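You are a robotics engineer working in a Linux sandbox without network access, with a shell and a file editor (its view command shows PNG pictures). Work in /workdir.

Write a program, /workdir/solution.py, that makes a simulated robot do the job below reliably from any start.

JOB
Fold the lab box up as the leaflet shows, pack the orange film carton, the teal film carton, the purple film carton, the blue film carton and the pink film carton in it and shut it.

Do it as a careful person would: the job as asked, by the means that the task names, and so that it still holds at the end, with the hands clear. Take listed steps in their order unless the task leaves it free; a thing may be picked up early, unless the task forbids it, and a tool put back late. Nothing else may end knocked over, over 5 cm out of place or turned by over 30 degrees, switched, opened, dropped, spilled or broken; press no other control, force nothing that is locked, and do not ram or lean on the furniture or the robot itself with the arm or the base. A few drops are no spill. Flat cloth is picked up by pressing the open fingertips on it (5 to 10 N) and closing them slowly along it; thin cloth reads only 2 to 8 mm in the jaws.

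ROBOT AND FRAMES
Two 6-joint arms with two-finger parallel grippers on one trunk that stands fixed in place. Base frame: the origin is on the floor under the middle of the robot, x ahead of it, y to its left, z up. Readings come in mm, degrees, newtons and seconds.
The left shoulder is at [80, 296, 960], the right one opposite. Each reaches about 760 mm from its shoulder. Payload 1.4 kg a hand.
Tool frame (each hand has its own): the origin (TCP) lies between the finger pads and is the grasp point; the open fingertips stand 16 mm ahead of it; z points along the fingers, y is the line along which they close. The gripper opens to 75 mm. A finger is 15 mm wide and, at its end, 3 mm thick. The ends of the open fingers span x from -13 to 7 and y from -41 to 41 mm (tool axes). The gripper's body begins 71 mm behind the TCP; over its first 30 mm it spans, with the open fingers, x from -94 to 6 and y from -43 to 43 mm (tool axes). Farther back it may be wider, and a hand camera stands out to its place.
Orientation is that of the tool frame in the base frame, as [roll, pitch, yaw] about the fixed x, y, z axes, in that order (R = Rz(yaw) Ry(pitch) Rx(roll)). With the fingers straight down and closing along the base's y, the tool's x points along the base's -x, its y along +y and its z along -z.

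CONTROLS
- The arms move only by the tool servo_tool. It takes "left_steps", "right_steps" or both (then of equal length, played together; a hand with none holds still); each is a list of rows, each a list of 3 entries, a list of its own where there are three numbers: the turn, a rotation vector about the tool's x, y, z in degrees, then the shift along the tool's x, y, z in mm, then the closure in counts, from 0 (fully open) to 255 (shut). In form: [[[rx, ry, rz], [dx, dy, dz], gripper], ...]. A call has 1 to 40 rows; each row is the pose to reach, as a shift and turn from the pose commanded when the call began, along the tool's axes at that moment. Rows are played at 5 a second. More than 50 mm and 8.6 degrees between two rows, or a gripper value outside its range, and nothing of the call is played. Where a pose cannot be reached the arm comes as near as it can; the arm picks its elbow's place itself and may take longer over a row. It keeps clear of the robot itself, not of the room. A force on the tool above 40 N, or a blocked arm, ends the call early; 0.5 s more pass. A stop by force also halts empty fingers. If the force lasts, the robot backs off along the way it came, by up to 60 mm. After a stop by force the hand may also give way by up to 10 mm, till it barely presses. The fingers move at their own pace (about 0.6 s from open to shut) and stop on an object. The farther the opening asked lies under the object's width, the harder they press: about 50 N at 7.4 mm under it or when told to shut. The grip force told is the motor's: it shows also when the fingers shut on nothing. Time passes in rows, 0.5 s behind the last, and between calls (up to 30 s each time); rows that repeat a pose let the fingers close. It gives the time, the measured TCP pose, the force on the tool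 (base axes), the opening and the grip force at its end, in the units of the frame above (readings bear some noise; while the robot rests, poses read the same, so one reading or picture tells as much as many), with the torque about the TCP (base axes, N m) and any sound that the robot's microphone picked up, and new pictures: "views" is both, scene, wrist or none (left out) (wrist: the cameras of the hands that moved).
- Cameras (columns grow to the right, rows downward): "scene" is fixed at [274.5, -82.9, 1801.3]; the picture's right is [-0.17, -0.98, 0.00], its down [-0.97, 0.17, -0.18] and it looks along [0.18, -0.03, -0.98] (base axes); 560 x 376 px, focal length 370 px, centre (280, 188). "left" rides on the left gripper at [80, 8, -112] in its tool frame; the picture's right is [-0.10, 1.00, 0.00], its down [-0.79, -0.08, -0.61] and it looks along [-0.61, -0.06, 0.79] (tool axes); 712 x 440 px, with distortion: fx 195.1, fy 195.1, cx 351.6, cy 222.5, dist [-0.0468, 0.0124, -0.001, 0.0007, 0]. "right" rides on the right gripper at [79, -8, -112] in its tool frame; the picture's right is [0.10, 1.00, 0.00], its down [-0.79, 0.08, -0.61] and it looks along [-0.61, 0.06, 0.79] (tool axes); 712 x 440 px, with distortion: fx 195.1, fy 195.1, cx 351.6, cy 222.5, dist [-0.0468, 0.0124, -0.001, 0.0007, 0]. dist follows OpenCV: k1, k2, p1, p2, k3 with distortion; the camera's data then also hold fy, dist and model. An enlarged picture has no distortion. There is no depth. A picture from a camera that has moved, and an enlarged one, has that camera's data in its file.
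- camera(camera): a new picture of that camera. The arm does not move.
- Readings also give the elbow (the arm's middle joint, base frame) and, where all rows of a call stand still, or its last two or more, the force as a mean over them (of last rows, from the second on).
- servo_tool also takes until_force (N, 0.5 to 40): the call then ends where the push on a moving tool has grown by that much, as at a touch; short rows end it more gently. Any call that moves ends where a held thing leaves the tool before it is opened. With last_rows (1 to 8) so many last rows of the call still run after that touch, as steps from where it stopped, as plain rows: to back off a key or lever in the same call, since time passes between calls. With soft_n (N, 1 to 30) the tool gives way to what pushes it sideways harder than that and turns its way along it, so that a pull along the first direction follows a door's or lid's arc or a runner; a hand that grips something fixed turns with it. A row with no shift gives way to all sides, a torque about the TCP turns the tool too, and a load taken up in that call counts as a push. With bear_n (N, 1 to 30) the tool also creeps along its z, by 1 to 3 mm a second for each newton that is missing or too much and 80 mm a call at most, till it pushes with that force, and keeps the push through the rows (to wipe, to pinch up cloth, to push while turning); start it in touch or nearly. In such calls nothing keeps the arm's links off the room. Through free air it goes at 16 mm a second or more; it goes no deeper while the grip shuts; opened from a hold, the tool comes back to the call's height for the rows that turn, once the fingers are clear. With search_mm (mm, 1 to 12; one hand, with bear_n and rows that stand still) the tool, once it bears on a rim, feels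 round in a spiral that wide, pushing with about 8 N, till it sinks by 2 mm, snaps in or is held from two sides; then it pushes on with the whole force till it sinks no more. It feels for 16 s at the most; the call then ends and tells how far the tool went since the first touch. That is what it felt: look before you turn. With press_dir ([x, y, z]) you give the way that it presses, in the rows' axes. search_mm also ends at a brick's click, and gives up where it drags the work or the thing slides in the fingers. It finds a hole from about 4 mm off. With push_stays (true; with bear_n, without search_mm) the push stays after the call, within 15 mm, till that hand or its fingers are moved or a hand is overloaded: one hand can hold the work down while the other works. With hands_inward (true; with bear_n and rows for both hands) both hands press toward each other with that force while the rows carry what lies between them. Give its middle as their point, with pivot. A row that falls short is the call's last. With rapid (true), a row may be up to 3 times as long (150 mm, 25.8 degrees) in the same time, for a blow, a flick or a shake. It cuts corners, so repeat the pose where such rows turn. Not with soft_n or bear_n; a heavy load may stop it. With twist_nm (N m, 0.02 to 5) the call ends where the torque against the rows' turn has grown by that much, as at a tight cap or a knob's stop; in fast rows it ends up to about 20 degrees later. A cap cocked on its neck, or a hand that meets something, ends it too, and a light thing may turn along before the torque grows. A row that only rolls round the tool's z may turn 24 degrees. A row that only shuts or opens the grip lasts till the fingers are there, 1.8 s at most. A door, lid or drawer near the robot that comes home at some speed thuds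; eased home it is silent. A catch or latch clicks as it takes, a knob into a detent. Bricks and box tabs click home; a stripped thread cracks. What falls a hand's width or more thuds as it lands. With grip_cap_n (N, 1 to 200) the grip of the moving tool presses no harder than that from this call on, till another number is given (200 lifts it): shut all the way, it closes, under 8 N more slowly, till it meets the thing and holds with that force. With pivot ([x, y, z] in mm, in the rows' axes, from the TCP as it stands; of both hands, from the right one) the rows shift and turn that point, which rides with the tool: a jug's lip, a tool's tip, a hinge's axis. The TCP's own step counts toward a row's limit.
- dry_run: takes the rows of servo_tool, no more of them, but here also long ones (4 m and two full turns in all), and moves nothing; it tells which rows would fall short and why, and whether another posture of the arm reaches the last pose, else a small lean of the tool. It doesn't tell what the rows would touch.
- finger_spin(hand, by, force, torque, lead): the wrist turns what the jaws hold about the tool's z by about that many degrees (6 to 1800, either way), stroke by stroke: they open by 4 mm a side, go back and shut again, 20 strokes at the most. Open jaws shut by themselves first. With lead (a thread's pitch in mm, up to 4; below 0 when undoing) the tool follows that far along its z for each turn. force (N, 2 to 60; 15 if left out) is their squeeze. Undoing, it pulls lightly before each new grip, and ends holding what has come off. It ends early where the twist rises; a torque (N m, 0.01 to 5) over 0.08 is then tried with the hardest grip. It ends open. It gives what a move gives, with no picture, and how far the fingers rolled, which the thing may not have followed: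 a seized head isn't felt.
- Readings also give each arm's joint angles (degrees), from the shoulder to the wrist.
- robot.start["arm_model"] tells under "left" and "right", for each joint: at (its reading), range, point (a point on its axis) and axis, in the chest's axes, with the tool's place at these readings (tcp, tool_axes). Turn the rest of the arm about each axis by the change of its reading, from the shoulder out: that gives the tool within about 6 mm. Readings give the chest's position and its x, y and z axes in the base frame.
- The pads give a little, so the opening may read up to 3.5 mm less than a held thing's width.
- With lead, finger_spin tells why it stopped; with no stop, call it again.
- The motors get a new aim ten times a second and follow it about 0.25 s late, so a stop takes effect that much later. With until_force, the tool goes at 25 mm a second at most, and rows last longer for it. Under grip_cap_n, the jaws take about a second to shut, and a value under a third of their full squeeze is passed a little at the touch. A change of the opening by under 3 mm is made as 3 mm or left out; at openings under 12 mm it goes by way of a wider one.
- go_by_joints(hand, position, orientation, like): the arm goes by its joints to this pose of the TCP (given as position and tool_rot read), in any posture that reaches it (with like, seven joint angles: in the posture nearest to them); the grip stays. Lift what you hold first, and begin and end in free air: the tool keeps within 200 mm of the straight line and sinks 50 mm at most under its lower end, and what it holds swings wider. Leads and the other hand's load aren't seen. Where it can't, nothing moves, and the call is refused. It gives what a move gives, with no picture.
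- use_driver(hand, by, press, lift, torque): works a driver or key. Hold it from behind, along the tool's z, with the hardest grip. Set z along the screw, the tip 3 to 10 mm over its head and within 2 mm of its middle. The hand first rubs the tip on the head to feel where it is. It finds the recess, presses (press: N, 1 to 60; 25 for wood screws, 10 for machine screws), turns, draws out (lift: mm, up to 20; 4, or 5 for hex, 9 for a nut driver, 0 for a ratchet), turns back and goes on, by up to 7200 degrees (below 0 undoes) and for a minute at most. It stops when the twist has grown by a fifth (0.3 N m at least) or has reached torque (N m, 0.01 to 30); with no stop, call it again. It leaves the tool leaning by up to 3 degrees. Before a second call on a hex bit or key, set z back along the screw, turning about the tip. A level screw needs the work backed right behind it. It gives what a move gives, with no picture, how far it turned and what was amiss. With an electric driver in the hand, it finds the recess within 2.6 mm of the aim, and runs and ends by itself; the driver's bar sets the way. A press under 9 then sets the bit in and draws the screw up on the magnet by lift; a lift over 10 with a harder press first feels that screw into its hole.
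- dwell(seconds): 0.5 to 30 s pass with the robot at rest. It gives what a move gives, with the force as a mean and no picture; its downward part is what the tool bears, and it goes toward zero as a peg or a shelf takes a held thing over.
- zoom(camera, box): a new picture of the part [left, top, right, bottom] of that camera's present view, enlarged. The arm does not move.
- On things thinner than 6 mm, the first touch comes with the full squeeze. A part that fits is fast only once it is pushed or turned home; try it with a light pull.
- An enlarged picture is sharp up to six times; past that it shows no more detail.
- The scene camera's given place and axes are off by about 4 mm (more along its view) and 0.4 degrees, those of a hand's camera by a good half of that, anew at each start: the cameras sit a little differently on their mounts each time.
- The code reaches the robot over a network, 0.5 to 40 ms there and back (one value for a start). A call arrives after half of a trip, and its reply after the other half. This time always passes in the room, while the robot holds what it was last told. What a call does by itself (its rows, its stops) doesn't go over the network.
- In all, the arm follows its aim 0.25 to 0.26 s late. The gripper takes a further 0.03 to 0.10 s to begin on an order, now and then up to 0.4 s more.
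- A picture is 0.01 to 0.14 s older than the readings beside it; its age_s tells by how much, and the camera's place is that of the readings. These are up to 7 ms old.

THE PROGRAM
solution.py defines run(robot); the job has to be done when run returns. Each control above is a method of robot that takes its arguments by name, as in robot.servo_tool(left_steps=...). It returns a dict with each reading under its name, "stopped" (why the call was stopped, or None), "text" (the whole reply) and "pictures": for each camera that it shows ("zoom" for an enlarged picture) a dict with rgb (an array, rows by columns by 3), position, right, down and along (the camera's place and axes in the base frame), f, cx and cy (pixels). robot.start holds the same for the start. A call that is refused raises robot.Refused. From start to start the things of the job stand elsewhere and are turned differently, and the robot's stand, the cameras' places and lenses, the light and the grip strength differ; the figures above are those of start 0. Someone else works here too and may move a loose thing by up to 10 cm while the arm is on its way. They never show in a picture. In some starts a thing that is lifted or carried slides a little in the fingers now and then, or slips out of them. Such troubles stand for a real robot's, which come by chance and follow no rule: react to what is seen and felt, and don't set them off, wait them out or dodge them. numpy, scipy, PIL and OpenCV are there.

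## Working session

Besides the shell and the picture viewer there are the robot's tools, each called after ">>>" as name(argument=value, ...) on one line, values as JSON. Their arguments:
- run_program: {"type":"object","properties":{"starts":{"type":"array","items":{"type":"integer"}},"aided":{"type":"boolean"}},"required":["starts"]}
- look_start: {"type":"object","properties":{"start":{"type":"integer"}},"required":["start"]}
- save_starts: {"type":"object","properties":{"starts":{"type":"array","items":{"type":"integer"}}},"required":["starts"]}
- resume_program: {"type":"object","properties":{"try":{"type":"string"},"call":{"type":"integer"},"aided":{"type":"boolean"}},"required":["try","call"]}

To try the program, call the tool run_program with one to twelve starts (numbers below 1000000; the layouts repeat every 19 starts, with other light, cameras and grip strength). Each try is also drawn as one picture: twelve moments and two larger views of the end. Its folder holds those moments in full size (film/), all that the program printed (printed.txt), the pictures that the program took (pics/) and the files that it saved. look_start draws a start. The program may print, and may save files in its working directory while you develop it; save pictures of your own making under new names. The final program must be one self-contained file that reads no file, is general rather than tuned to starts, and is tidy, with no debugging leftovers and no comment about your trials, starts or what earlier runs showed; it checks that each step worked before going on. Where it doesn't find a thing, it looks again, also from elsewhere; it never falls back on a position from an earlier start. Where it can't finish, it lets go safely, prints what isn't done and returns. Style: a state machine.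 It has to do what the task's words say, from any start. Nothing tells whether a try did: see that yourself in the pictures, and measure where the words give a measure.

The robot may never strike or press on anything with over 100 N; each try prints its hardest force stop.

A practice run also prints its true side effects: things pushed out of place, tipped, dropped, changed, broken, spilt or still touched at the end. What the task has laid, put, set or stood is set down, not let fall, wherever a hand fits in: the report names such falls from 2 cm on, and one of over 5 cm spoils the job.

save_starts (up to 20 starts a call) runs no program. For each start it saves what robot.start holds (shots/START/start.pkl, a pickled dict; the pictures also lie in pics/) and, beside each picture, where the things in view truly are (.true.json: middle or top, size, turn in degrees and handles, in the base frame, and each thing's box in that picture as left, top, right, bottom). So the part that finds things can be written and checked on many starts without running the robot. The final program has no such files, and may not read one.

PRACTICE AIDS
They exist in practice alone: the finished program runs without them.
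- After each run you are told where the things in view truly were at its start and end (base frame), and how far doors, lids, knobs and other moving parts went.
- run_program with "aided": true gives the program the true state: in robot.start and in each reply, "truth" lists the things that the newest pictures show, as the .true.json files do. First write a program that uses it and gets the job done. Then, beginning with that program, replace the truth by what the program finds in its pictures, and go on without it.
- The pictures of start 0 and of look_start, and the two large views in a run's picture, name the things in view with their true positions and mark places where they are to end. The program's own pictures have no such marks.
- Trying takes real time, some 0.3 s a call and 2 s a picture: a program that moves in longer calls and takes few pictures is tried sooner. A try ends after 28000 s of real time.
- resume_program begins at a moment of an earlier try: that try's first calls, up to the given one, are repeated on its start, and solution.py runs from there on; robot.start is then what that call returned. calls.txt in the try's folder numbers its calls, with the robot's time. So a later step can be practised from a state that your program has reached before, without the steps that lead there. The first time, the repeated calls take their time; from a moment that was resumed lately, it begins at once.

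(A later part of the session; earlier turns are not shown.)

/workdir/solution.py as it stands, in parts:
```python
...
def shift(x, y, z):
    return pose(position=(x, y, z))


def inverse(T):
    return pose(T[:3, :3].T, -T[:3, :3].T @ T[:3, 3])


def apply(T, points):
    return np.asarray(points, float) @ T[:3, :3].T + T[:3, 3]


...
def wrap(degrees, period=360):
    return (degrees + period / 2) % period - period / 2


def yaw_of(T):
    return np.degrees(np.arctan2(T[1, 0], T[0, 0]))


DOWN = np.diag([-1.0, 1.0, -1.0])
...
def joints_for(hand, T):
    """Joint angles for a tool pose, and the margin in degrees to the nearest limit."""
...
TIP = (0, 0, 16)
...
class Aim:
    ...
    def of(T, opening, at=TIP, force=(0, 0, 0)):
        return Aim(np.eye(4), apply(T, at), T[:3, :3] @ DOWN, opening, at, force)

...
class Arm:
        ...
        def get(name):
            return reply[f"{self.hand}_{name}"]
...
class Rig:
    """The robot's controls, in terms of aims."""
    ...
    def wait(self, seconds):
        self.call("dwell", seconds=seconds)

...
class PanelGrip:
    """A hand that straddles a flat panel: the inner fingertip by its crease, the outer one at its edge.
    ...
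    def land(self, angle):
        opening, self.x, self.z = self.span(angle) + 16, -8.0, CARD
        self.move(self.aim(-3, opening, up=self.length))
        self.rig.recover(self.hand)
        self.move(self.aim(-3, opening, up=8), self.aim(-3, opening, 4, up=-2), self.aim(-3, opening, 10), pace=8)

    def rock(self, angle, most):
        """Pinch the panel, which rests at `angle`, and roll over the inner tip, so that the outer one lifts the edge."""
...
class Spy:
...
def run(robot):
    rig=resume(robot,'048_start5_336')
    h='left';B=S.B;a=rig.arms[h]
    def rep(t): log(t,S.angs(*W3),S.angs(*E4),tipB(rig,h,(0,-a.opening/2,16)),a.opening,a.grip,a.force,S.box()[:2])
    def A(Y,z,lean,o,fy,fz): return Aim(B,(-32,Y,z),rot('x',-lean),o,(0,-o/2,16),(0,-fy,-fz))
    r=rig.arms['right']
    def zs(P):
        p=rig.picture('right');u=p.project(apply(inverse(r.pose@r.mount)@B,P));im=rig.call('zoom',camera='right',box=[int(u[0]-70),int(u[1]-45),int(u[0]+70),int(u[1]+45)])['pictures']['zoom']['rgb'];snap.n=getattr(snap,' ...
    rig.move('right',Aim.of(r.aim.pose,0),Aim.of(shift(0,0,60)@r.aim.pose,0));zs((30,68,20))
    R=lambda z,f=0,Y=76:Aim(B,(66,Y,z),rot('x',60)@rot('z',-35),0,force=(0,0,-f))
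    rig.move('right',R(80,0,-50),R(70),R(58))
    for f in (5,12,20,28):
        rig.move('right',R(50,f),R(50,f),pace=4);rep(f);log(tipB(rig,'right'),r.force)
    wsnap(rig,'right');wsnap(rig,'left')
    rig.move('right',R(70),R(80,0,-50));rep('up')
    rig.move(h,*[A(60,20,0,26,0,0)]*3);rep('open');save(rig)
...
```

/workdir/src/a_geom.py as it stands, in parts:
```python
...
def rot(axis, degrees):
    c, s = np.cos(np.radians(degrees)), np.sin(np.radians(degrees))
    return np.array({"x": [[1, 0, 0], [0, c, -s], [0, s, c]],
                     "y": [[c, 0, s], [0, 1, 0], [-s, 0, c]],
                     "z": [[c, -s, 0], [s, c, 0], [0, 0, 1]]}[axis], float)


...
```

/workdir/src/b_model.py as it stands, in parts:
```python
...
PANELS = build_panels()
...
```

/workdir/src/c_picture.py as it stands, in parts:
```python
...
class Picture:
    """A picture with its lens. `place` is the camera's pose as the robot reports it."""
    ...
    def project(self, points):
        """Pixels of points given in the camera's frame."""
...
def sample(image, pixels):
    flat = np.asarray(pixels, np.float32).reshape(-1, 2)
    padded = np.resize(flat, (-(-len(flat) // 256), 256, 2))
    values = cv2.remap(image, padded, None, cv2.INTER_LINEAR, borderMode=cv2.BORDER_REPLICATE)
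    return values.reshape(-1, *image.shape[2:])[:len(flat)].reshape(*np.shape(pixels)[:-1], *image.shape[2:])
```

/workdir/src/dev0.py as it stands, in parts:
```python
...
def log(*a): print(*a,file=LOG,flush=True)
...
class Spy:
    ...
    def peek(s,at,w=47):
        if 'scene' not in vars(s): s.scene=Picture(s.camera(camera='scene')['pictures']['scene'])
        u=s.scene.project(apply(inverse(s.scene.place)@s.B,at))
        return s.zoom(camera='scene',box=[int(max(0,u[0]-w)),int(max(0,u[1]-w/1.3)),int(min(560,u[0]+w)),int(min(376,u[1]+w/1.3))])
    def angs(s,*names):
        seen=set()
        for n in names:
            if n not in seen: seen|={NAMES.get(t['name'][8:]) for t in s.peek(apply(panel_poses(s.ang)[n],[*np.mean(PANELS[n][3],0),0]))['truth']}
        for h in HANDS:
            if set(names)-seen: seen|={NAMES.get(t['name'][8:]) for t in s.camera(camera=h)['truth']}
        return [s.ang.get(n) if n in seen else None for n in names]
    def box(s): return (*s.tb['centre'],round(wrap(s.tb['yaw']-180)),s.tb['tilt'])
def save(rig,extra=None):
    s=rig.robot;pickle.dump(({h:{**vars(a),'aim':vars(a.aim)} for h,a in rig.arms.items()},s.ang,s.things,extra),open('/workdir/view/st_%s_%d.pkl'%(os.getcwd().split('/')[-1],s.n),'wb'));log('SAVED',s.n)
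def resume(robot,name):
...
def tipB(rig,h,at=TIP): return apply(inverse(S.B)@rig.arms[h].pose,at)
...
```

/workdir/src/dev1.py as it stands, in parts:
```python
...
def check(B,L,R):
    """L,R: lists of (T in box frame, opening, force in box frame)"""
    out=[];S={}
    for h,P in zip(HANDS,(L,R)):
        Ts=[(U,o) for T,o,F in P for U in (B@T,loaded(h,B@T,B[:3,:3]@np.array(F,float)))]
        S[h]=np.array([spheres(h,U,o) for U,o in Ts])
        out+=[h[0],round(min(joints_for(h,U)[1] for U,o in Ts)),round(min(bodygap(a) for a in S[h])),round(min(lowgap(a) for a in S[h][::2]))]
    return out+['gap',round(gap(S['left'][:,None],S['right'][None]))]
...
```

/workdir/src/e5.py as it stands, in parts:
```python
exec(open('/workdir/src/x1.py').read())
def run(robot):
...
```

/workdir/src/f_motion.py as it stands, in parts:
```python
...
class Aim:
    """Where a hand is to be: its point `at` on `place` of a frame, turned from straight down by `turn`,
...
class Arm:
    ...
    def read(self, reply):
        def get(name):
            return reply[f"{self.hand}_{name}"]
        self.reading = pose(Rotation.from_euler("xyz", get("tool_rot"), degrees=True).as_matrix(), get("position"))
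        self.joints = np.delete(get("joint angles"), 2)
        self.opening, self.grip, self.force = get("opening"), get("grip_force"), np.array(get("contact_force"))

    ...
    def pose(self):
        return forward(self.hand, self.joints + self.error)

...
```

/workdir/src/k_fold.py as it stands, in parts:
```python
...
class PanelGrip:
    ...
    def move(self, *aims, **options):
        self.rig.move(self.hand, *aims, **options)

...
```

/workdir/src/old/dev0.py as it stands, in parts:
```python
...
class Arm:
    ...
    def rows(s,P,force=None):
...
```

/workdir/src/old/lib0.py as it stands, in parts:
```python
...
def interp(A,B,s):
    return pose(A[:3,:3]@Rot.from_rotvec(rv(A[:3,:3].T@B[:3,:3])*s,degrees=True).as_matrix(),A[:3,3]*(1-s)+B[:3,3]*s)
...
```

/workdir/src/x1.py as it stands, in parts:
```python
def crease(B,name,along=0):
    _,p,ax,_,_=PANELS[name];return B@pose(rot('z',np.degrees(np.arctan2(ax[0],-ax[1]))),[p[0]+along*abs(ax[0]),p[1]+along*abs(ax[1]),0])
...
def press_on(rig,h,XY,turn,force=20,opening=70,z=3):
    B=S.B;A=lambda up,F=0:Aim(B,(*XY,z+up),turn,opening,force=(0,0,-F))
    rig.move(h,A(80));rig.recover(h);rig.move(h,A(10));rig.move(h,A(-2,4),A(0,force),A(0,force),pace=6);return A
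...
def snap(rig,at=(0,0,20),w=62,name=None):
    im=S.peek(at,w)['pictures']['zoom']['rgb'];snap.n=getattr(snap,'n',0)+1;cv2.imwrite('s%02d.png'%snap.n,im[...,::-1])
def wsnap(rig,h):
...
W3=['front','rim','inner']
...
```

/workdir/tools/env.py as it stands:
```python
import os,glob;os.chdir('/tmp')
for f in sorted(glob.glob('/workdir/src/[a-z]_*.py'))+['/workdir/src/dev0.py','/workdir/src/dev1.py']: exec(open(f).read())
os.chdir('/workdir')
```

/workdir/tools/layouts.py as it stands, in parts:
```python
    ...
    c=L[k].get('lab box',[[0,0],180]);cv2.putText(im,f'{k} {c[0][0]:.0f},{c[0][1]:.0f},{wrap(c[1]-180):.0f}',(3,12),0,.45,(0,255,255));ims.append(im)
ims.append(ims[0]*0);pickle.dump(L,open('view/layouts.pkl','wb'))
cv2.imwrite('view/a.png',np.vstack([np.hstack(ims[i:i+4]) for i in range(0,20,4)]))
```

View /workdir/view/m.png

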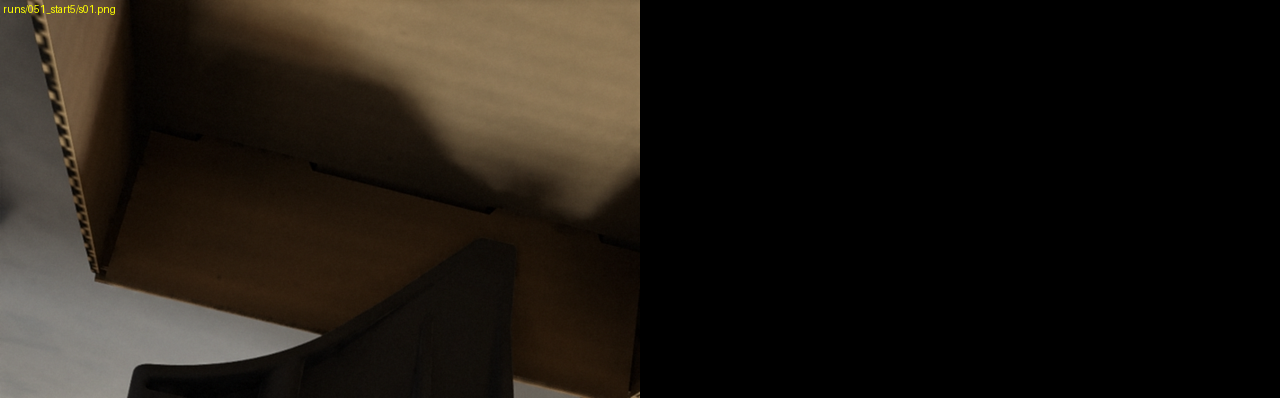

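```bash
cd /workdir && cat > /tmp/t.py <<'E'
exec(open('/workdir/tools/env.py').read())
B=pose(rot('z',-3),(345,22,740));I=np.eye(4)
L=[(Aim(I,(-30,68,14),rot('y',0),10,(0,-5,16)).pose,10,(0,0,-5))]
L2=[(Aim(I,(-20,59,44),rot('x',-45),28,(0,-14,16)).pose,28,(0,0,-20))]
for P,F in (((70,76,50),(0,0,-25)),((25,66,8),(0,8,-5)),((45,66,8),(0,8,-5))):
  for yaw in (-60,-45,-30,-15,0,15):
    print(P,yaw,[(lean,*[check(B,l,[(Aim(I,P,rot('x',lean)@rot('z',yaw),0).pose,0,F)])[k] for l,k in((L,7),(L,9),(L2,9))]) for lean in (35,45,55,65)])
E
python3 /tmp/t.py
```

```text
(70, 76, 50) -60 [(35, 66, -28, 20), (45, 44, -8, 33), (55, 21, 2, 34), (65, -1, 7, 35)]
(70, 76, 50) -45 [(35, 71, -13, 31), (45, 49, -1, 32), (55, 27, 4, 33), (65, 5, 5, 34)]
(70, 76, 50) -30 [(35, 78, -4, 30), (45, 58, 1, 31), (55, 38, 1, 32), (65, 17, 2, 33)]
(70, 76, 50) -15 [(35, 89, -2, 29), (45, 71, 1, 31), (55, 53, -1, 32), (65, 34, 0, 33)]
(70, 76, 50) 0 [(35, 89, -1, 27), (45, 71, 0, 30), (55, 53, -5, 32), (65, 35, -2, 33)]
(70, 76, 50) 15 [(35, 90, -7, 25), (45, 73, -2, 28), (55, 55, -4, 32), (65, 37, -3, 33)]
(25, 66, 8) -60 [(35, 24, -3, 21), (45, 2, 10, 32), (55, -21, 17, 36), (65, -43, 23, 40)]
(25, 66, 8) -45 [(35, 29, -6, 19), (45, 7, 8, 30), (55, -15, 13, 37), (65, -37, 21, 40)]
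(25, 66, 8) -30 [(35, 36, -11, 20), (45, 16, 5, 29), (55, -4, 5, 36), (65, -25, 19, 39)]
(25, 66, 8) -15 [(35, 47, -16, 18), (45, 29, -3, 27), (55, 11, 1, 35), (65, -8, 18, 38)]
(25, 66, 8) 0 [(35, 47, -21, 15), (45, 29, -7, 25), (55, 11, -3, 34), (65, -7, 15, 37)]
(25, 66, 8) 15 [(35, 48, -30, 10), (45, 31, -9, 17), (55, 13, -2, 30), (65, -5, 9, 36)]
(45, 66, 8) -60 [(35, 24, -7, 25), (45, 2, 3, 36), (55, -21, 20, 41), (65, -43, 32, 46)]
(45, 66, 8) -45 [(35, 29, -4, 19), (45, 7, 2, 34), (55, -15, 18, 40), (65, -37, 29, 44)]
(45, 66, 8) -30 [(35, 36, -1, 15), (45, 16, -2, 32), (55, -4, 15, 39), (65, -25, 27, 43)]
(45, 66, 8) -15 [(35, 47, -5, 14), (45, 29, -2, 31), (55, 11, 14, 37), (65, -8, 25, 42)]
(45, 66, 8) 0 [(35, 47, -6, 17), (45, 29, -2, 30), (55, 11, 8, 36), (65, -7, 20, 41)]
(45, 66, 8) 15 [(35, 48, -13, 5), (45, 31, -10, 24), (55, 13, -7, 35), (65, -5, 7, 40)]
```

```bash
cd /workdir && cat > src/e6.py <<'E'
exec(open('/workdir/src/x1.py').read())
def run(robot):
    rig=resume(robot,'048_start5_336')
    h='left';B=S.B;a=rig.arms[h]
    def rep(t): log(t,S.angs(*W3),tipB(rig,h,(0,-a.opening/2,16)),a.opening,a.grip,a.force,S.box()[:2])
    def A(Y,z,o,fz): return Aim(B,(-32,Y,z),np.eye(3),o,force=(0,0,-fz))
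    rig.move(h,A(73,25,14,0),A(73,25,14,0),pace=5)
    for cap in (12,20):
        rig.move(h,*[A(73,25,0,0)]*6,grip_cap_n=cap);rep(cap)
        for z,f in ((22,10),(20,20),(18,28)):
            try: rig.move(h,*[A(73,z,0,f)]*3,pace=4)
            except Trouble: pass
            rep(f)
        rig.move(h,*[A(73,20,22,0)]*3,A(73,25,22,0));rep('open')
    rig.move(h,*[A(73,25,40,0)]*3,A(73,100,40,0));rep('up');save(rig)
E
./mk e6
```

```text
(no output)
```

>>> resume_program(try="048_start5", call=336, aided=true)

```text
start 5: the program ran to its end; ended at 637 s after 26 calls; force stops 0; side effects: none; picture: runs/052_start5/film.png
truly, at the start (base frame, mm): lab box middle [328.0, 95.0, 741.0], turned 176.0 degrees; orange film carton middle [562.0, 38.0, 754.0], turned 94.0 degrees; lab box inside top [328.0, 93.0, 743.0], turned 176.0 degrees; teal film carton middle [519.0, -58.0, 754.0], turned 64.0 degrees; purple film carton middle [525.0, 155.0, 754.0], turned 114.0 degrees; blue film carton middle [514.0, -151.0, 758.0], turned -91.0 degrees; pink film carton middle [354.0, -290.0, 758.0], turned -5.0 degrees; lab box front wall middle [336.0, 196.0, 741.0], turned to -0.0 degrees (shut 90.0, open 0.0); lab box wall top middle [338.0, 223.0, 741.0], turned to -0.0 degrees (shut 90.0, open 0.0); lab box inner wall middle [340.0, 250.0, 741.0], turned to 0.0 degrees (shut 90.0, open 0.0); lab box left front ear middle [441.0, 190.0, 741.0], turned to -0.0 degrees (shut 90.0, open 0.0); lab box left side middle [434.0, 87.0, 741.0], turned to -0.0 degrees (shut 90.0, open 0.0); lab box right front ear middle [230.0, 205.0, 741.0], turned to -0.0 degrees (shut 90.0, open 0.0); lab box right side middle [223.0, 103.0, 741.0], turned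 to -0.0 degrees (shut 90.0, open 0.0); lab box lid flap middle [307.0, -191.0, 741.0], turned to 0.0 degrees (shut 90.0, open 0.0); lab box lid middle [314.0, -101.0, 741.0], turned to 0.0 degrees (shut 90.0, open 0.0)
truly, at the end (base frame, mm): lab box middle [345.0, 26.0, 742.0], turned 178.0 degrees; orange film carton middle [562.0, 38.0, 754.0], turned 94.0 degrees; lab box inside top [345.0, 25.0, 743.0], turned 178.0 degrees; teal film carton middle [519.0, -58.0, 754.0], turned 64.0 degrees; purple film carton middle [525.0, 155.0, 754.0], turned 114.0 degrees; blue film carton middle [523.0, -149.0, 758.0], turned -84.0 degrees; pink film carton middle [358.0, -312.0, 758.0], turned 3.0 degrees; lab box back wall middle [341.0, -74.0, 742.0], turned to -0.0 degrees (shut 90.0, open 0.0); lab box right back ear middle [285.0, -52.0, 766.0], turned to 73.4 degrees (shut 90.0, open 0.0); lab box left back ear middle [397.0, -51.0, 766.0], turned to 85.2 degrees (shut 90.0, open 0.0); lab box wall top middle [348.0, 100.0, 790.0], turned to 80.5 degrees (shut 90.0, open 0.0); lab box inner wall middle [348.0, 96.0, 767.0], turned to 98.5 degrees (shut 90.0, open 0.0); lab box right front ear middle [295.0, 102.0, 766.0], turned to 89.6 degrees (shut 90.0, open 0.0); lab box front wall middle [348.0, 103.0, 766.0], turned to 89.5 degrees (shut 90.0, open 0.0); lab box right side middle [263.0, 30.0, 766.0], turned to 89.3 degrees (shut 90.0, open 0.0); lab box left side middle [427.0, 23.0, 766.0], turned to 88.9 degrees (shut 90.0, open 0.0)
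truly, parts that move: lab box front wall turns from 90 (shut) to 0 (open) degrees: -0 at the start, -0 to 90.5 on the way, 89.5 at the end; lab box wall top turns from 90 (shut) to 0 (open) degrees: -0 at the start, -0 to 81.1 on the way, 80.5 at the end; lab box inner wall turns from 90 (shut) to 0 (open) degrees: 0 at the start, 0 to 110.6 on the way, 98.5 at the end; lab box left front ear turns from 90 (shut) to 0 (open) degrees: -0 at the start, -0 to 90 on the way, 89.6 at the end; lab box left side turns from 90 (shut) to 0 (open) degrees: -0 at the start, -0 to 88.9 on the way, 88.9 at the end; lab box right front ear turns from 90 (shut) to 0 (open) degrees: -0 at the start, -0 to 90 on the way, 89.6 at the end; lab box right side turns from 90 (shut) to 0 (open) degrees: -0 at the start, -0 to 89.3 on the way, 89.3 at the end; lab box lid flap turns from 90 (shut) to 0 (open) degrees: 0 at the start, 0 to 0 on the way, 0 at the end
```

```bash
cd /workdir && ./lg
```

```text
== runs/052_start5
12 [90.0, 69.4, 110.6] [-29.1  68.6  25.7] 9.2 10.7 [ 3.8 -1.9 -0.3] (344.0, 23.0)
10 [90.0, 78.5, 101.9] [-30.   68.1  22.9] 9.2 11.2 [ 0.2  0.1 12.6] (344.0, 23.0)
TEXT 345 heard: click, click
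20 [89.8, 80.9, 99.6] [-29.4  70.    7.9] 9.2 12.4 [ 0.2 -0.9 15.4] (344.0, 23.0)
28 [90.0, 81.1, 99.4] [-31.3  68.3   0.8] 9.2 11.9 [ 0.6 -0.3 19.7] (344.0, 23.0)
open [89.5, 80.9, 98.2] [-29.6  61.8  23.7] 22.2 0.0 [ 0.4 -0.5 -2.3] (344.0, 25.0)
20 [90.1, 80.5, 99.9] [-30.2  66.6  24.6] 9.2 17.4 [ 3.7 -1.9 -0.1] (344.0, 25.0)
10 [90.1, 80.5, 99.9] [-29.4  67.4  22.6] 9.2 17.1 [ 0.9 -0.1 12.7] (344.0, 25.0)
20 [90.1, 80.6, 99.9] [-29.9  68.1  18.3] 9.2 19.1 [ 0.1 -0.1 21.7] (344.0, 25.0)
28 [90.5, 80.7, 99.7] [-30.5  68.1   1.3] 9.2 17.6 [ 1.5 -0.7 20. ] (345.0, 25.0)
open [89.5, 80.5, 98.5] [-30.1  62.2  24.9] 22.2 0.1 [-0.2 -0.4 -2.5] (345.0, 26.0)
up [89.5, 80.5, 98.5] [-26.7  47.2 100.7] 40.0 0.1 [ 0.5  1.6 -1.9] (345.0, 26.0)
SAVED 362
```

```bash
cd /workdir && cat > tools/dry.py <<'E'
import os,sys,traceback;os.chdir('/tmp')
exec(open('/workdir/solution.py').read())
seen={}
def log(*a):
    if a[0]=='CRASH': print(*a)
    if a[0]=='TIGHT':
        k=tuple((f.name,f.lineno) for f in traceback.extract_stack()[2:-1] if f.name not in('move','move_together','play'))
        for n,v in a[2].items(): seen.setdefault(k,{})[n]=min(v,seen.get(k,{}).get(n,0))
def _play(self,rows,options):
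    for h,(T,aim) in rows[-1].items():
        a=self.arms[h];a.command,a.aim=T,aim;a.joints=joints_for(h,aim.pose)[0]-a.error;a.opening=max(aim.opening,2)
Rig.call=lambda *a,**k:{'stopped':None,'text':''};Rig.recover=lambda *a:None;Rig.reply={'time_s':0}
Spy.peek=lambda *a,**k:None;Spy.angs=lambda s,*n:[s.ang.setdefault(k,0) for k in n]
snap=wsnap=save=lambda *a,**k:None
class R: start={};Refused=Exception
run(R)
for k,v in seen.items(): print(k,v)
E
cat >> src/x1.py <<'E'
def ratchet(rig,h,name,length,yawB,along=0,need=30):
    F=crease(S.B,name,along);g=PanelGrip(rig,h,F,length,wrap(yawB+yaw_of(S.B)-yaw_of(F)));a=g.arm;out=[]
    g.rep=lambda t:out.append('%s F%.0f'%(S.angs(name),a.grip))
    rig.move(h,g.aim(-3,length+20,up=70))
    for k in range(5):
        th=S.angs(name)[0] or 0
        if th>=need: break
        g.frame=crease(S.B,name,along);g.land(th);g.rock(th,35);log(name,k,th,'|',' | '.join(out),S.box());out.clear()
    rig.move(h,g.aim(-3,length+10,up=70));log('  rest',th)
def lay_over(rig,h,name,length,turn,top=160,along=0,press=8):
    F=crease(S.B,name,along);turn=F[:3,:3].T@S.B[:3,:3]@turn
    def A(t,f=0,up=0,out=0):
        R=rot('y',-t);r=length-np.interp(t,(45,90),(0,10));s=np.sin(np.radians(t))
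        return Aim(F,R@(r,0,-1.5)+(4*s+out,0,1.5+up-np.interp(t,(45,90),(9,0))),turn,0,force=R@(0,0,f))
    t0=max(25,S.ang[name]);rig.move(h,A(t0,up=65,out=10),A(t0,out=10))
    rig.move(h,*[A(t,np.interp(t,(t0,50,120,top),(1,3,3,press))) for t in np.linspace(t0,top,24)],pace=5);rig.wait(12)
    log(name,top,S.angs(name),S.box(),rig.arms[h].force,apply(inverse(F)@rig.arms[h].pose,TIP))
    rig.move(h,A(top-10),A(120),A(90,up=3),A(75,up=3),A(75,up=50),pace=8);log('  rest',S.angs(name))
E
cat > src/e7.py <<'E'
exec(open('/workdir/src/x1.py').read())
def run(robot):
    rig=resume(robot,'052_start5_362');r=rig.arms['right']
    rig.move('left',Aim.of(pose(DOWN,[320,300,920]),40),grip_cap_n=200);rig.move('right',Aim.of(r.aim.pose,0),Aim.of(shift(0,0,80)@r.aim.pose,0))
    ratchet(rig,'right','far wing',39.1,90,-210)
    ratchet(rig,'right','near wing',39.1,90,-210)
    ratchet(rig,'right','flap',39.1,0,-10);save(rig)
    A=press_on(rig,'left',(0,-150),rot('x',-35)@rot('z',-20),opening=0)
    lay_over(rig,'right','far wing',39.1,rot('x',20)@rot('z',-50),150,-215)
    lay_over(rig,'right','near wing',39.1,rot('x',20)@rot('z',-50),150,-215)
    lay_over(rig,'right','flap',39.1,rot('x',20)@rot('z',0),170,-10)
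    snap(rig,(0,-150,20),90);save(rig)
E
./mk e7; python3 tools/dry.py
```

```text
(('run', 627), ('ratchet', 99), ('rock', 474)) {'body': -8}
(('run', 627), ('ratchet', 99), ('rock', 477)) {'body': -6}
(('run', 631), ('lay_over', 106)) {'body': -11}
```

```bash
cd /workdir && cat >> src/x1.py <<'E'
def carry(rig,B1):
    h='left';B=S.B;A=lambda B,z,o:Aim(B,(0,73,z),np.eye(3),o)
    rig.move(h,A(B,100,35),A(B,15,35));rig.move(h,*[A(B,15,0)]*5,grip_cap_n=200);rig.move(h,A(B,17,0),A(B1,17,0),A(B1,15,0),pace=8);rig.move(h,*[A(B1,15,35)]*3,A(B1,100,35));S.B=B1;S.peek((0,0,0));log('carried',S.box())
E
sed -i "s|    ratchet(rig,'right','far wing'|    carry(rig,shift(360,26,740))\n&|; s|'near wing',39.1,rot('x',20)@rot('z',-50)|'near wing',39.1,rot('x',20)@rot('z',-65)|" src/e7.py; ./mk e7; python3 tools/dry.py
```

```text
(no output)
```

>>> resume_program(try="052_start5", call=362, aided=true)

```text
start 5: the program ran to its end; ended at 657 s after 15 calls; force stops 1, the hardest at 92 N; side effects: none; picture: runs/053_start5/film.png
truly, at the start (base frame, mm): lab box middle [328.0, 95.0, 741.0], turned 176.0 degrees; orange film carton middle [562.0, 38.0, 754.0], turned 94.0 degrees; lab box inside top [328.0, 93.0, 743.0], turned 176.0 degrees; teal film carton middle [519.0, -58.0, 754.0], turned 64.0 degrees; purple film carton middle [525.0, 155.0, 754.0], turned 114.0 degrees; blue film carton middle [514.0, -151.0, 758.0], turned -91.0 degrees; pink film carton middle [354.0, -290.0, 758.0], turned -5.0 degrees; lab box front wall middle [336.0, 196.0, 741.0], turned to -0.0 degrees (shut 90.0, open 0.0); lab box wall top middle [338.0, 223.0, 741.0], turned to -0.0 degrees (shut 90.0, open 0.0); lab box inner wall middle [340.0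, 250.0, 741.0], turned to 0.0 degrees (shut 90.0, open 0.0); lab box left front ear middle [441.0, 190.0, 741.0], turned to -0.0 degrees (shut 90.0, open 0.0); lab box left side middle [434.0, 87.0, 741.0], turned to -0.0 degrees (shut 90.0, open 0.0); lab box right front ear middle [230.0, 205.0, 741.0], turned to -0.0 degrees (shut 90.0, open 0.0); lab box right side middle [223.0, 103.0, 741.0], turned to -0.0 degrees (shut 90.0, open 0.0); lab box lid flap middle [307.0, -191.0, 741.0], turned to 0.0 degrees (shut 90.0, open 0.0); lab box lid middle [314.0, -101.0, 741.0], turned to 0.0 degrees (shut 90.0, open 0.0)
truly, at the end (base frame, mm): lab box middle [361.0, 27.0, 742.0], turned 180.0 degrees; orange film carton middle [562.0, 38.0, 754.0], turned 94.0 degrees; lab box inside top [361.0, 25.0, 743.0], turned 180.0 degrees; teal film carton middle [519.0, -58.0, 754.0], turned 64.0 degrees; purple film carton middle [525.0, 155.0, 754.0], turned 114.0 degrees; blue film carton middle [512.0, -155.0, 758.0], turned -70.0 degrees; pink film carton middle [358.0, -312.0, 758.0], turned 3.0 degrees; lab box wall top middle [362.0, 100.0, 790.0], turned to 80.4 degrees (shut 90.0, open 0.0); lab box left lid wing middle [456.0, -173.0, 742.0], turned to 1.3 degrees (shut 90.0, open 0.0); lab box inner wall middle [362.0, 97.0, 767.0], turned to 98.6 degrees (shut 90.0, open 0.0); lab box front wall middle [362.0, 104.0, 766.0], turned to 89.5 degrees (shut 90.0, open 0.0); lab box right front ear middle [309.0, 101.0, 766.0], turned to 89.6 degrees (shut 90.0, open 0.0); lab box left back ear middle [416.0, -49.0, 766.0], turned to 85.2 degrees (shut 90.0, open 0.0); lab box right side middle [279.0, 27.0, 766.0], turned to 89.3 degrees (shut 90.0, open 0.0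); lab box left side middle [443.0, 27.0, 766.0], turned to 88.9 degrees (shut 90.0, open 0.0); lab box lid middle [360.0, -169.0, 742.0], turned to -0.0 degrees (shut 90.0, open 0.0)
truly, parts that move: lab box front wall turns from 90 (shut) to 0 (open) degrees: -0 at the start, -0 to 90.5 on the way, 89.5 at the end; lab box wall top turns from 90 (shut) to 0 (open) degrees: -0 at the start, -0 to 81.1 on the way, 80.4 at the end; lab box inner wall turns from 90 (shut) to 0 (open) degrees: 0 at the start, 0 to 110.6 on the way, 98.6 at the end; lab box left front ear turns from 90 (shut) to 0 (open) degrees: -0 at the start, -0 to 90 on the way, 89.6 at the end; lab box left side turns from 90 (shut) to 0 (open) degrees: -0 at the start, -0 to 88.9 on the way, 88.9 at the end; lab box right front ear turns from 90 (shut) to 0 (open) degrees: -0 at the start, -0 to 90 on the way, 89.6 at the end; lab box right side turns from 90 (shut) to 0 (open) degrees: -0 at the start, -0 to 89.3 on the way, 89.3 at the end; lab box lid flap turns from 90 (shut) to 0 (open) degrees: 0 at the start, 0 to 0 on the way, 0 at the end
```

```bash
cd /workdir && ./lg
```

```text
== runs/053_start5
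carried (361.0, 27.0, 742.0, 0, 0)
TEXT 377 stopped in row 3 (right hand): the force on the tool passed its limit at 92 N (the readings are from after the stop); the commanded pose is now the measured one
CRASH Trouble('stopped in row 3 (right hand): the force on the tool passed its limit at 92 N (the readings are from after the stop); the commanded pose is now the measured one') [('run', 627), ('ratchet', 99), ('rock', 474), ('move', 459), ('move', 393), ('move_together', 412), ('play', 620), ('play', 430)]
```

```bash
cd /workdir && tail -8 runs/053_start5/calls.txt | cut -c1-300; ls runs/053_start5/film | tr '\n' ' '
```

```text
370 648.6 s servo_tool
371 650.5 s servo_tool
372 650.5 s zoom
373 652.7 s servo_tool
374 652.7 s zoom
375 653.7 s servo_tool
376 655.6 s servo_tool
377 657.2 s servo_tool
00_617s.png 01_617s.png 02_617s.png 03_638s.png 04_638s.png 05_638s.png 06_638s.png 07_638s.png 08_638s.png 09_657s.png 10_657s.png 11_657s.png 
```

View /workdir/runs/053_start5/film.png

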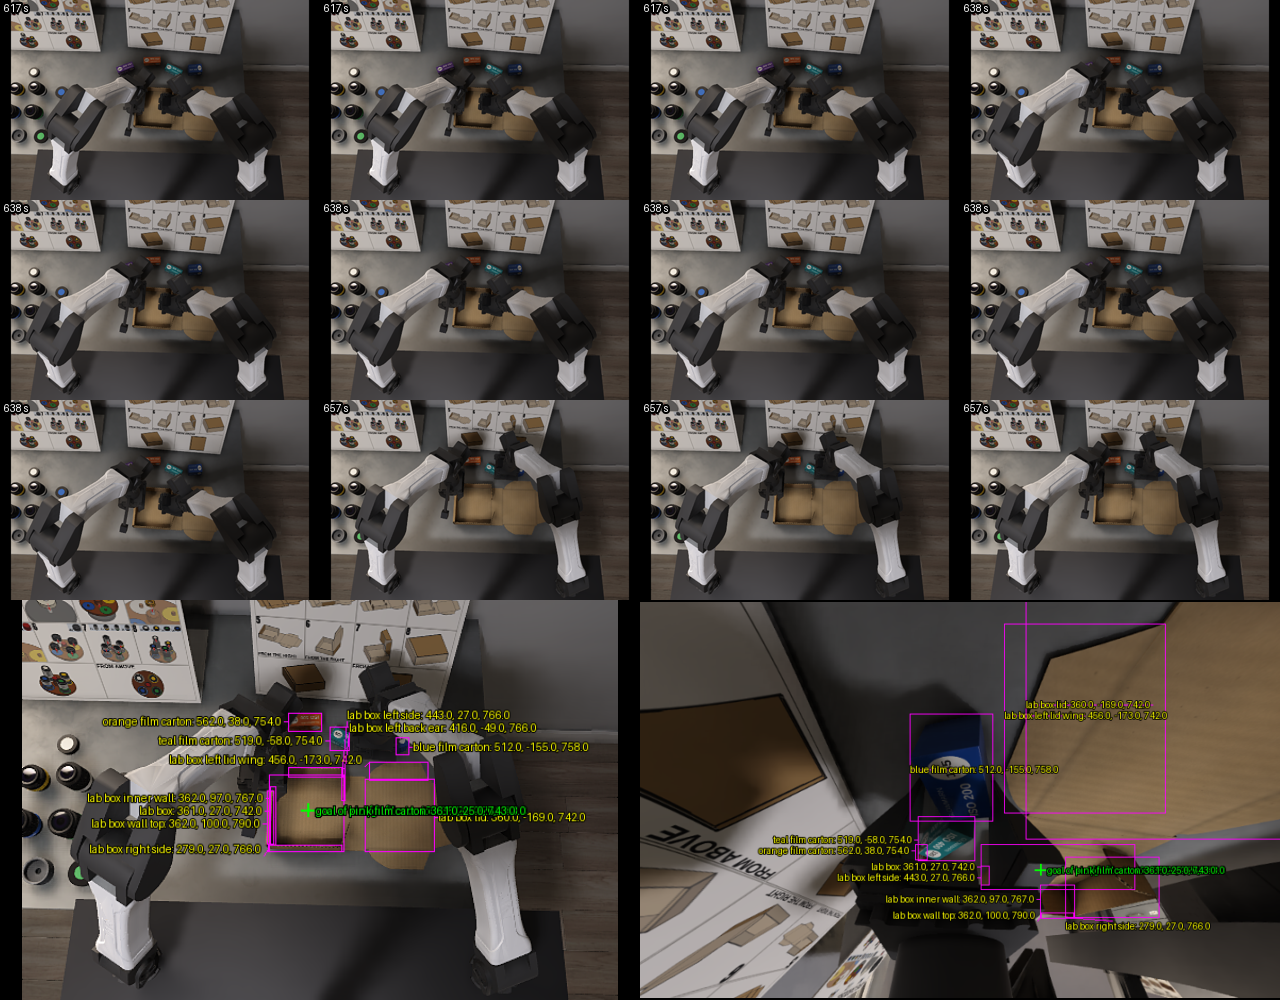

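```bash
cd /workdir && cat > tools/lay2.py <<'E'
exec(open('/workdir/tools/env.py').read())
L=pickle.load(open('view/layouts.pkl','rb'));ims=[];k=2.8
for s in range(19):
    st=pickle.load(open(f'shots/{s}/start.pkl','rb'));p=Picture(st['pictures']['scene'])
    x,y=np.meshgrid(np.arange(860,100,-k),np.arange(620,-480,-k),indexing='ij')
    im=sample(p.rgb,p.project(apply(inverse(p.place),np.stack([x,y,0*x+740],-1))));im=np.clip(255*(im/np.percentile(im,99))**.7,0,255).astype(np.uint8)
    px=lambda P:np.int32([((620-a[1])/k,(860-a[0])/k) for a in P])
    for n,P in PANELS.items(): cv2.polylines(im,[px(np.array(P[3])+(358,50))],True,(0,255,0),1)
    for n,(c,yaw,size) in L[s].items():
        if 'carton' in n: cv2.polylines(im,[px(apply(pose(rot('z',yaw),c),np.array([(1,1,0),(1,-1,0),(-1,-1,0),(-1,1,0)])*size/2))],True,(255,0,0),1)
    cv2.putText(im,str(s),(3,16),0,.6,(255,255,0),2);ims.append(im)
ims.append(ims[0]*0);cv2.imwrite('view/m.png',np.vstack([np.hstack(ims[i:i+5]) for i in range(0,20,5)])[...,::-1])
E
python3 tools/lay2.py
```

```text
(no output)
```

View /workdir/view/m.png

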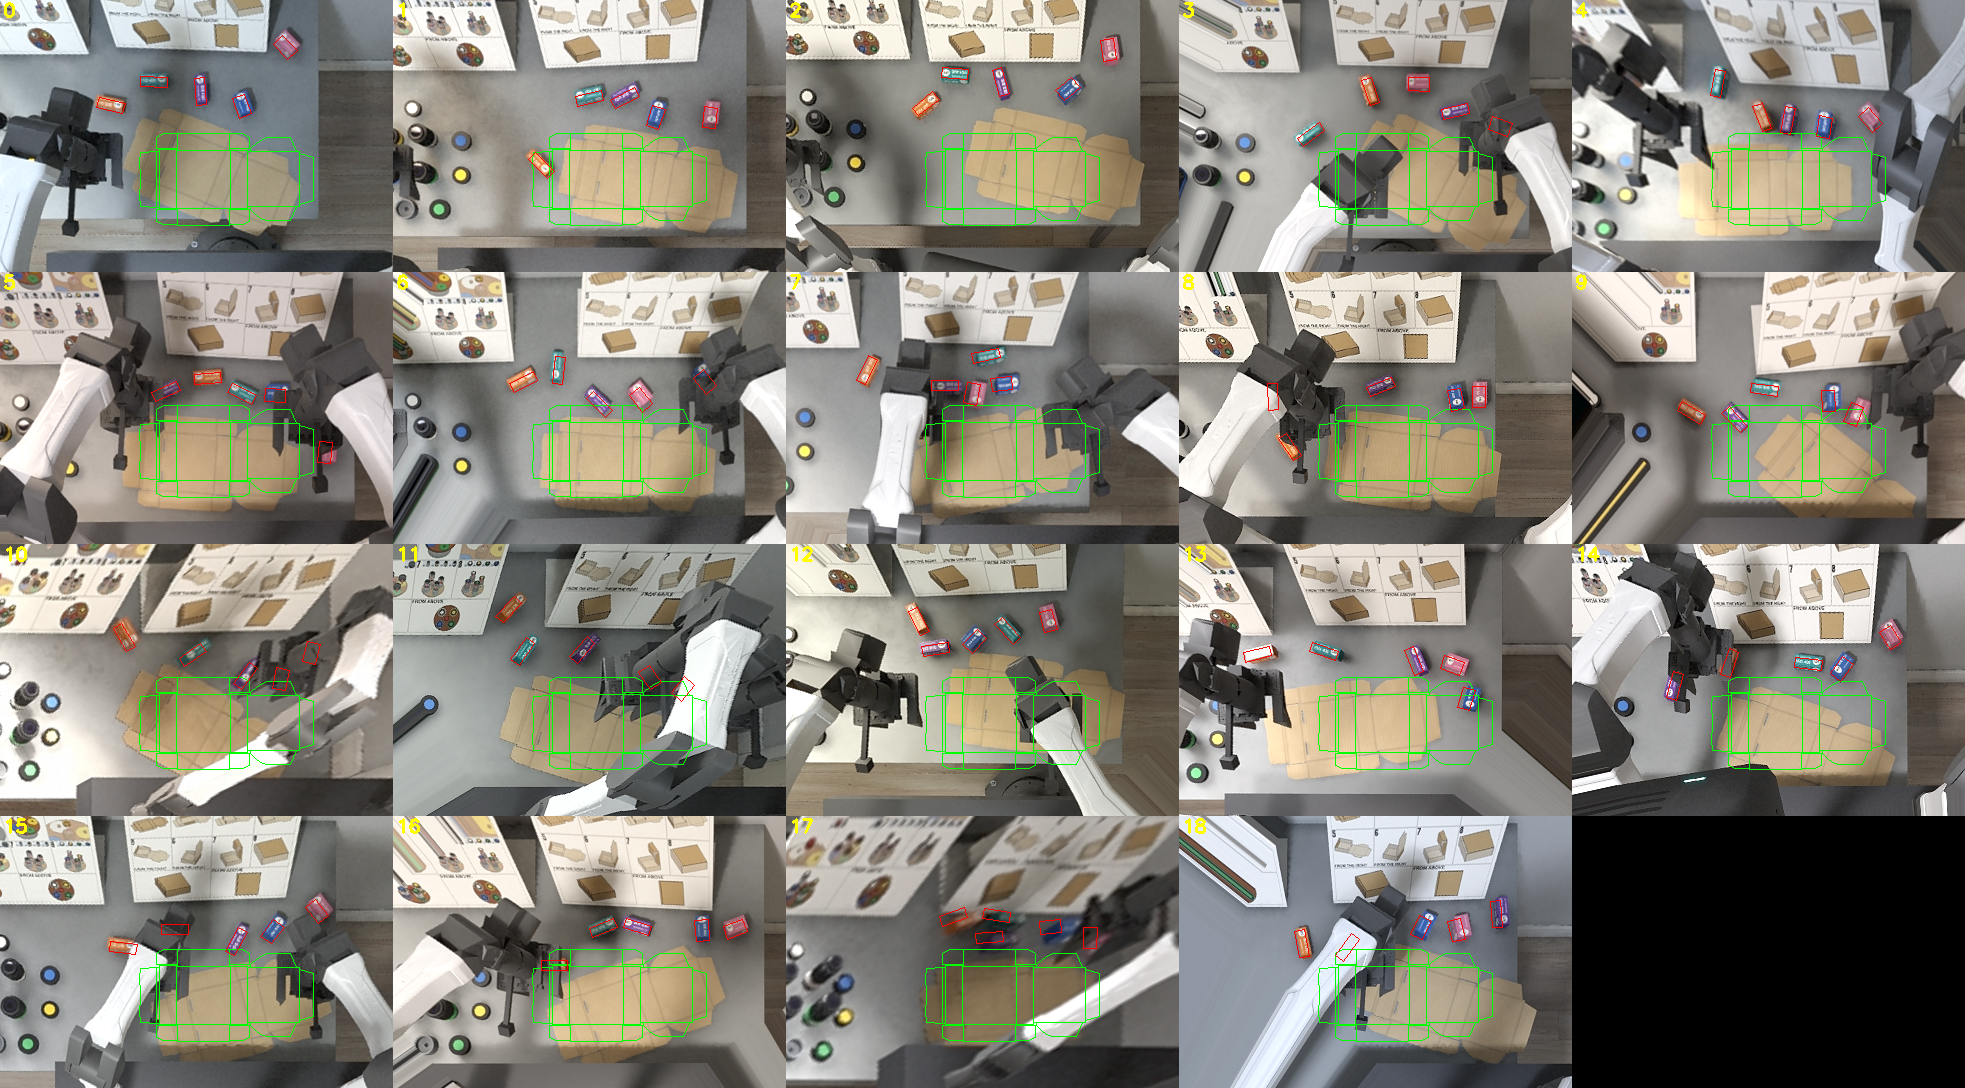

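```bash
cd /workdir && grep -l -i "drag" src/old/*.py runs/*/log.txt runs/*/printed.txt 2>/dev/null; grep -h -i "drag" runs/*/log.txt runs/*/printed.txt 2>/dev/null | cut -c1-220 | head -20; grep -h -i -A6 "def drag" src/old/*.py | cut -c1-220 | head -20
```

```text
(no output)
```

```bash
cd /workdir && for n in 005 006 007 008 009 010 011; do echo == $n; head -c 500 runs/${n}_*/printed.txt; head -c 300 runs/${n}_*/log.txt 2>/dev/null; done | cut -c1-170 | head -50; cat src/e1.py
```

```text
== 005
Traceback (most recent call last):
  File "solution.py", line 361, in run
    b.go(h,a.goal,force=np.array(F),hold=3);U=b.seen(h,ranges=(20,12,6,3,3))
    ~~~~^^^^^^^^^^^^^^^^^^^^^^^^^^^^^^^^^^^
  File "solution.py", line 325, in go
    P=s.line(h,Ts,o,step,deg);return s.play({h:P+[calib left [ 0.3 -0.8  0.3 -0.1  1.8  2.4] 0.4475640523686198
press 0 0.0 [0. 0. 0.] 0 F [1.2 0.2 7.5] true [-20.2  -1.1  24.1] est [-20.   -1.1  23.7] down in tool [  0.    0.4 100. ] support 21.07211963062491 dq [0.32, 2.0, 1.02, 
Traceback (most recent call last):
  File "solution.py", line 389, in run
    b.go(h,shift(0,0,40)@a.goal,shift(0,0,40)@T,shift(0,0,12)@T,o=o);b.trim(h)
    ~~~~^^^^^^^^^^^^^^^^^^^^^^^^^^^^^^^^^^^^^^^^^^^^^^^^^^^^^^^^^^^^
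  File "solution.py", line 359, in go
    P=s.line(h,Ts,o,stemount [ 0.3  1.8 -4.9]
calib left [ 1.  -0.1  0.5 -1.   1.8  2.8] 0.3991046294561531
press 0 0.0 [0. 0. 0.] 2 F [-3.8  2.5  4.7] true [-21.1  -1.4  19.2] est [-19.5   0.3  19. ] down in tool [ -0.8   0.  100. ] support 16.17544579423793 dq [-0.28, 1.64, -
mount [ 0.3  1.8 -4.9]
calib left [ 1.  -0.1  0.5 -1.   1.8  2.8] 0.3991046294561531
press 0 0.0 [0. 0. 0.] 2 F [-4.5  3.4  5.6] true [-20.7  -1.4  19.2] est [-19.2   0.2  18.9] down in tool [ -0.7   0.5 100. ] support 16.192558451022933
press 0 0.0 [  0. -15.   0.] 2 F [-3.2  3.7  5.8] true [-19.9 == 008
z 700 left hand would fall short: row 19, 20, 21, 22, 23, 24, 25, 26, 27, 28, 29, 30, 31, 32, 33, 34, 35, 36, 37, 38, 39, 40 (row 19: the arm would meet the robot's body;
z 760 left hand would fall short: row 38, 39, == 009
mount [ 0.3  1.8 -4.9]
calib left [ 0.8 -0.6  1.  -1.2  1.8  2.9] 0.8284011992507024
mount [ 2.4 -3.7 -2. ]
calib right [-0.2 -0.1  0.9 -0.9  0.  -1. ] 0.5301936114806726
SAVED 23
27 down ([332.0, 27.0, 741.0], 173.0, 0, {}) l [101.6  38.2  21.7] F[ 0.6 -0.4  2.1] o75.0 r [-30.2 -70.9  12.8] F[-0.8 == 010
mount [ 0.3  1.8 -4.9]
calib left [ 0.8 -0.5  0.8 -1.1  1.8  3. ] 0.8352549159933943
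mount [ 2.4 -3.7 -2. ]
calib right [-0.2 -0.1  0.9 -0.8  0.  -1. ] 0.4933881859717669
SAVED 23
TRY 5 4
28 edge ([333.0, 28.0, 741.0], 173.0, 0, {}) l [95.5 12.5 28.8] F[ 7.6 -1.5  4.1] o75.0 r [  -4.8 -124.1   13.9]== 011
SAVED 32
z0 0.12745761829864755
36 edge ([341.0, 22.0, 741.0], 173.0, 0, {}) l [ -7.6 150.3  34.8] F[ 3.1  4.  -0.9] o75.0 r [-12.   -5.6  16.7] F[-2.1 -3.2 21.9] o75.0
[  0.2 170.1   1.6   1. ]
38 arc 5 ([341.0, 22.0, 741.0], 173.0, 0, {}) l [ -6.9 148.   42.5] F[-0.3  0.7 -2.6] o75.0 r [-12.   -5.
exec(open('/workdir/src/x1.py').read())
def run(robot):
    rig=setup(robot);save(rig);W=shift(360,50,740)
    g=stand_up(rig,'left','far side',47.7,-90);g.bend(48,10);log('  bent',S.angs('far side'),S.box());let_go(rig,g,'far side',W);save(rig)
    g=stand_up(rig,'left','near side',47.7,-90)
    g.frame=pose(rot('z',8),[325,60,740])@inverse(S.B)@g.frame;g.bend(46,10);log('  bent',S.angs('near side'),S.box());let_go(rig,g,'near side',W);S.peek((0,0,0),90);save(rig)
```

```bash
cd /workdir && cat > src/e6.py <<'E'
exec(open('/workdir/src/x1.py').read())
def run(robot):
    rig=resume(robot,'033_start5_20');h='left';a=rig.arms[h]
    for F,D in ((6,shift(0,30,0)),(15,shift(0,-30,0)),(8,shift(-20,0,0)),(8,pose(rot('z',15))),(8,pose(rot('z',-15),(20,20,0)))):
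        S.peek((0,0,0));B=S.B;A=lambda B,z,f:Aim(B,(0,-30,z),np.eye(3),75,force=(0,0,-f));b=S.box()
        rig.move(h,A(B,30,0));rig.move(h,A(B,8,0),A(B,1,F),A(B,1,F),A(B@D,1,F),A(B@D,1,F),pace=5);S.peek((0,0,0));log(F,b,S.box(),a.force,tipB(rig,h))
        rig.move(h,A(B@D,30,0),pace=10);S.peek((0,0,0));log(S.box())
E
./mk e6
```

```text
(no output)
```

>>> resume_program(try="033_start5", call=20, aided=true)

```text
start 5: the program ran to its end; ended at 55 s after 33 calls; force stops 0; side effects: none; picture: runs/054_start5/film.png
truly, at the start (base frame, mm): lab box middle [328.0, 95.0, 741.0], turned 176.0 degrees; orange film carton middle [562.0, 38.0, 754.0], turned 94.0 degrees; lab box inside top [328.0, 93.0, 743.0], turned 176.0 degrees; teal film carton middle [519.0, -58.0, 754.0], turned 64.0 degrees; purple film carton middle [525.0, 155.0, 754.0], turned 114.0 degrees; blue film carton middle [514.0, -151.0, 758.0], turned -91.0 degrees; pink film carton middle [354.0, -290.0, 758.0], turned -5.0 degrees; lab box front wall middle [336.0, 196.0, 741.0], turned to -0.0 degrees (shut 90.0, open 0.0); lab box wall top middle [338.0, 223.0, 741.0], turned to -0.0 degrees (shut 90.0, open 0.0); lab box inner wall middle [340.0, 250.0, 741.0], turned to 0.0 degrees (shut 90.0, open 0.0); lab box left front ear middle [441.0, 190.0, 741.0], turned to -0.0 degrees (shut 90.0, open 0.0); lab box left side middle [434.0, 87.0, 741.0], turned to -0.0 degrees (shut 90.0, open 0.0); lab box right front ear middle [230.0, 205.0, 741.0], turned to -0.0 degrees (shut 90.0, open 0.0); lab box right side middle [223.0, 103.0, 741.0], turned to -0.0 degrees (shut 90.0, open 0.0); lab box lid flap middle [307.0, -191.0, 741.0], turned to 0.0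 degrees (shut 90.0, open 0.0); lab box lid middle [314.0, -101.0, 741.0], turned to 0.0 degrees (shut 90.0, open 0.0)
truly, at the end (base frame, mm): lab box middle [339.0, 114.0, 741.0], turned 175.0 degrees; orange film carton middle [562.0, 38.0, 754.0], turned 94.0 degrees; lab box inside top [339.0, 112.0, 743.0], turned 175.0 degrees; teal film carton middle [519.0, -58.0, 754.0], turned 64.0 degrees; purple film carton middle [525.0, 155.0, 754.0], turned 114.0 degrees; blue film carton middle [514.0, -151.0, 758.0], turned -91.0 degrees; pink film carton middle [354.0, -290.0, 758.0], turned -5.0 degrees; lab box back wall middle [331.0, 14.0, 742.0], turned to 0.0 degrees (shut 90.0, open 0.0); lab box left side middle [445.0, 106.0, 742.0], turned to 0.0 degrees (shut 90.0, open 0.0); lab box right side middle [234.0, 122.0, 742.0], turned to 0.0 degrees (shut 90.0, open 0.0); lab box front wall middle [347.0, 215.0, 742.0], turned to 0.0 degrees (shut 90.0, open 0.0); lab box left back ear middle [437.0, 6.0, 742.0], turned to 0.0 degrees (shut 90.0, open 0.0); lab box right back ear middle [226.0, 22.0, 742.0], turned to 0.0 degrees (shut 90.0, open 0.0); lab box wall top middle [349.0, 242.0, 742.0], turned to 0.0 degrees (shut 90.0, open 0.0); lab box left front ear middle [453.0, 208.0, 742.0], turned to 0.0 degrees (shut 90.0, open 0.0); lab box right front ear middle [242.0, 224.0, 742.0], turned to 0.0 degrees (shut 90.0, open 0.0)
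truly, parts that move: lab box front wall turns from 90 (shut) to 0 (open) degrees: -0 at the start, -0 to -0 on the way, 0 at the end; lab box wall top turns from 90 (shut) to 0 (open) degrees: -0 at the start, -0 to -0 on the way, 0 at the end; lab box inner wall turns from 90 (shut) to 0 (open) degrees: 0 at the start, 0 to 0 on the way, 0 at the end; lab box left front ear turns from 90 (shut) to 0 (open) degrees: -0 at the start, -0 to -0 on the way, 0 at the end; lab box left side turns from 90 (shut) to 0 (open) degrees: -0 at the start, -0 to -0 on the way, 0 at the end; lab box right front ear turns from 90 (shut) to 0 (open) degrees: -0 at the start, -0 to -0 on the way, 0 at the end; lab box right side turns from 90 (shut) to 0 (open) degrees: -0 at the start, -0 to -0 on the way, 0 at the end; lab box lid flap turns from 90 (shut) to 0 (open) degrees: 0 at the start, 0 to 0 on the way, 0 at the end
```

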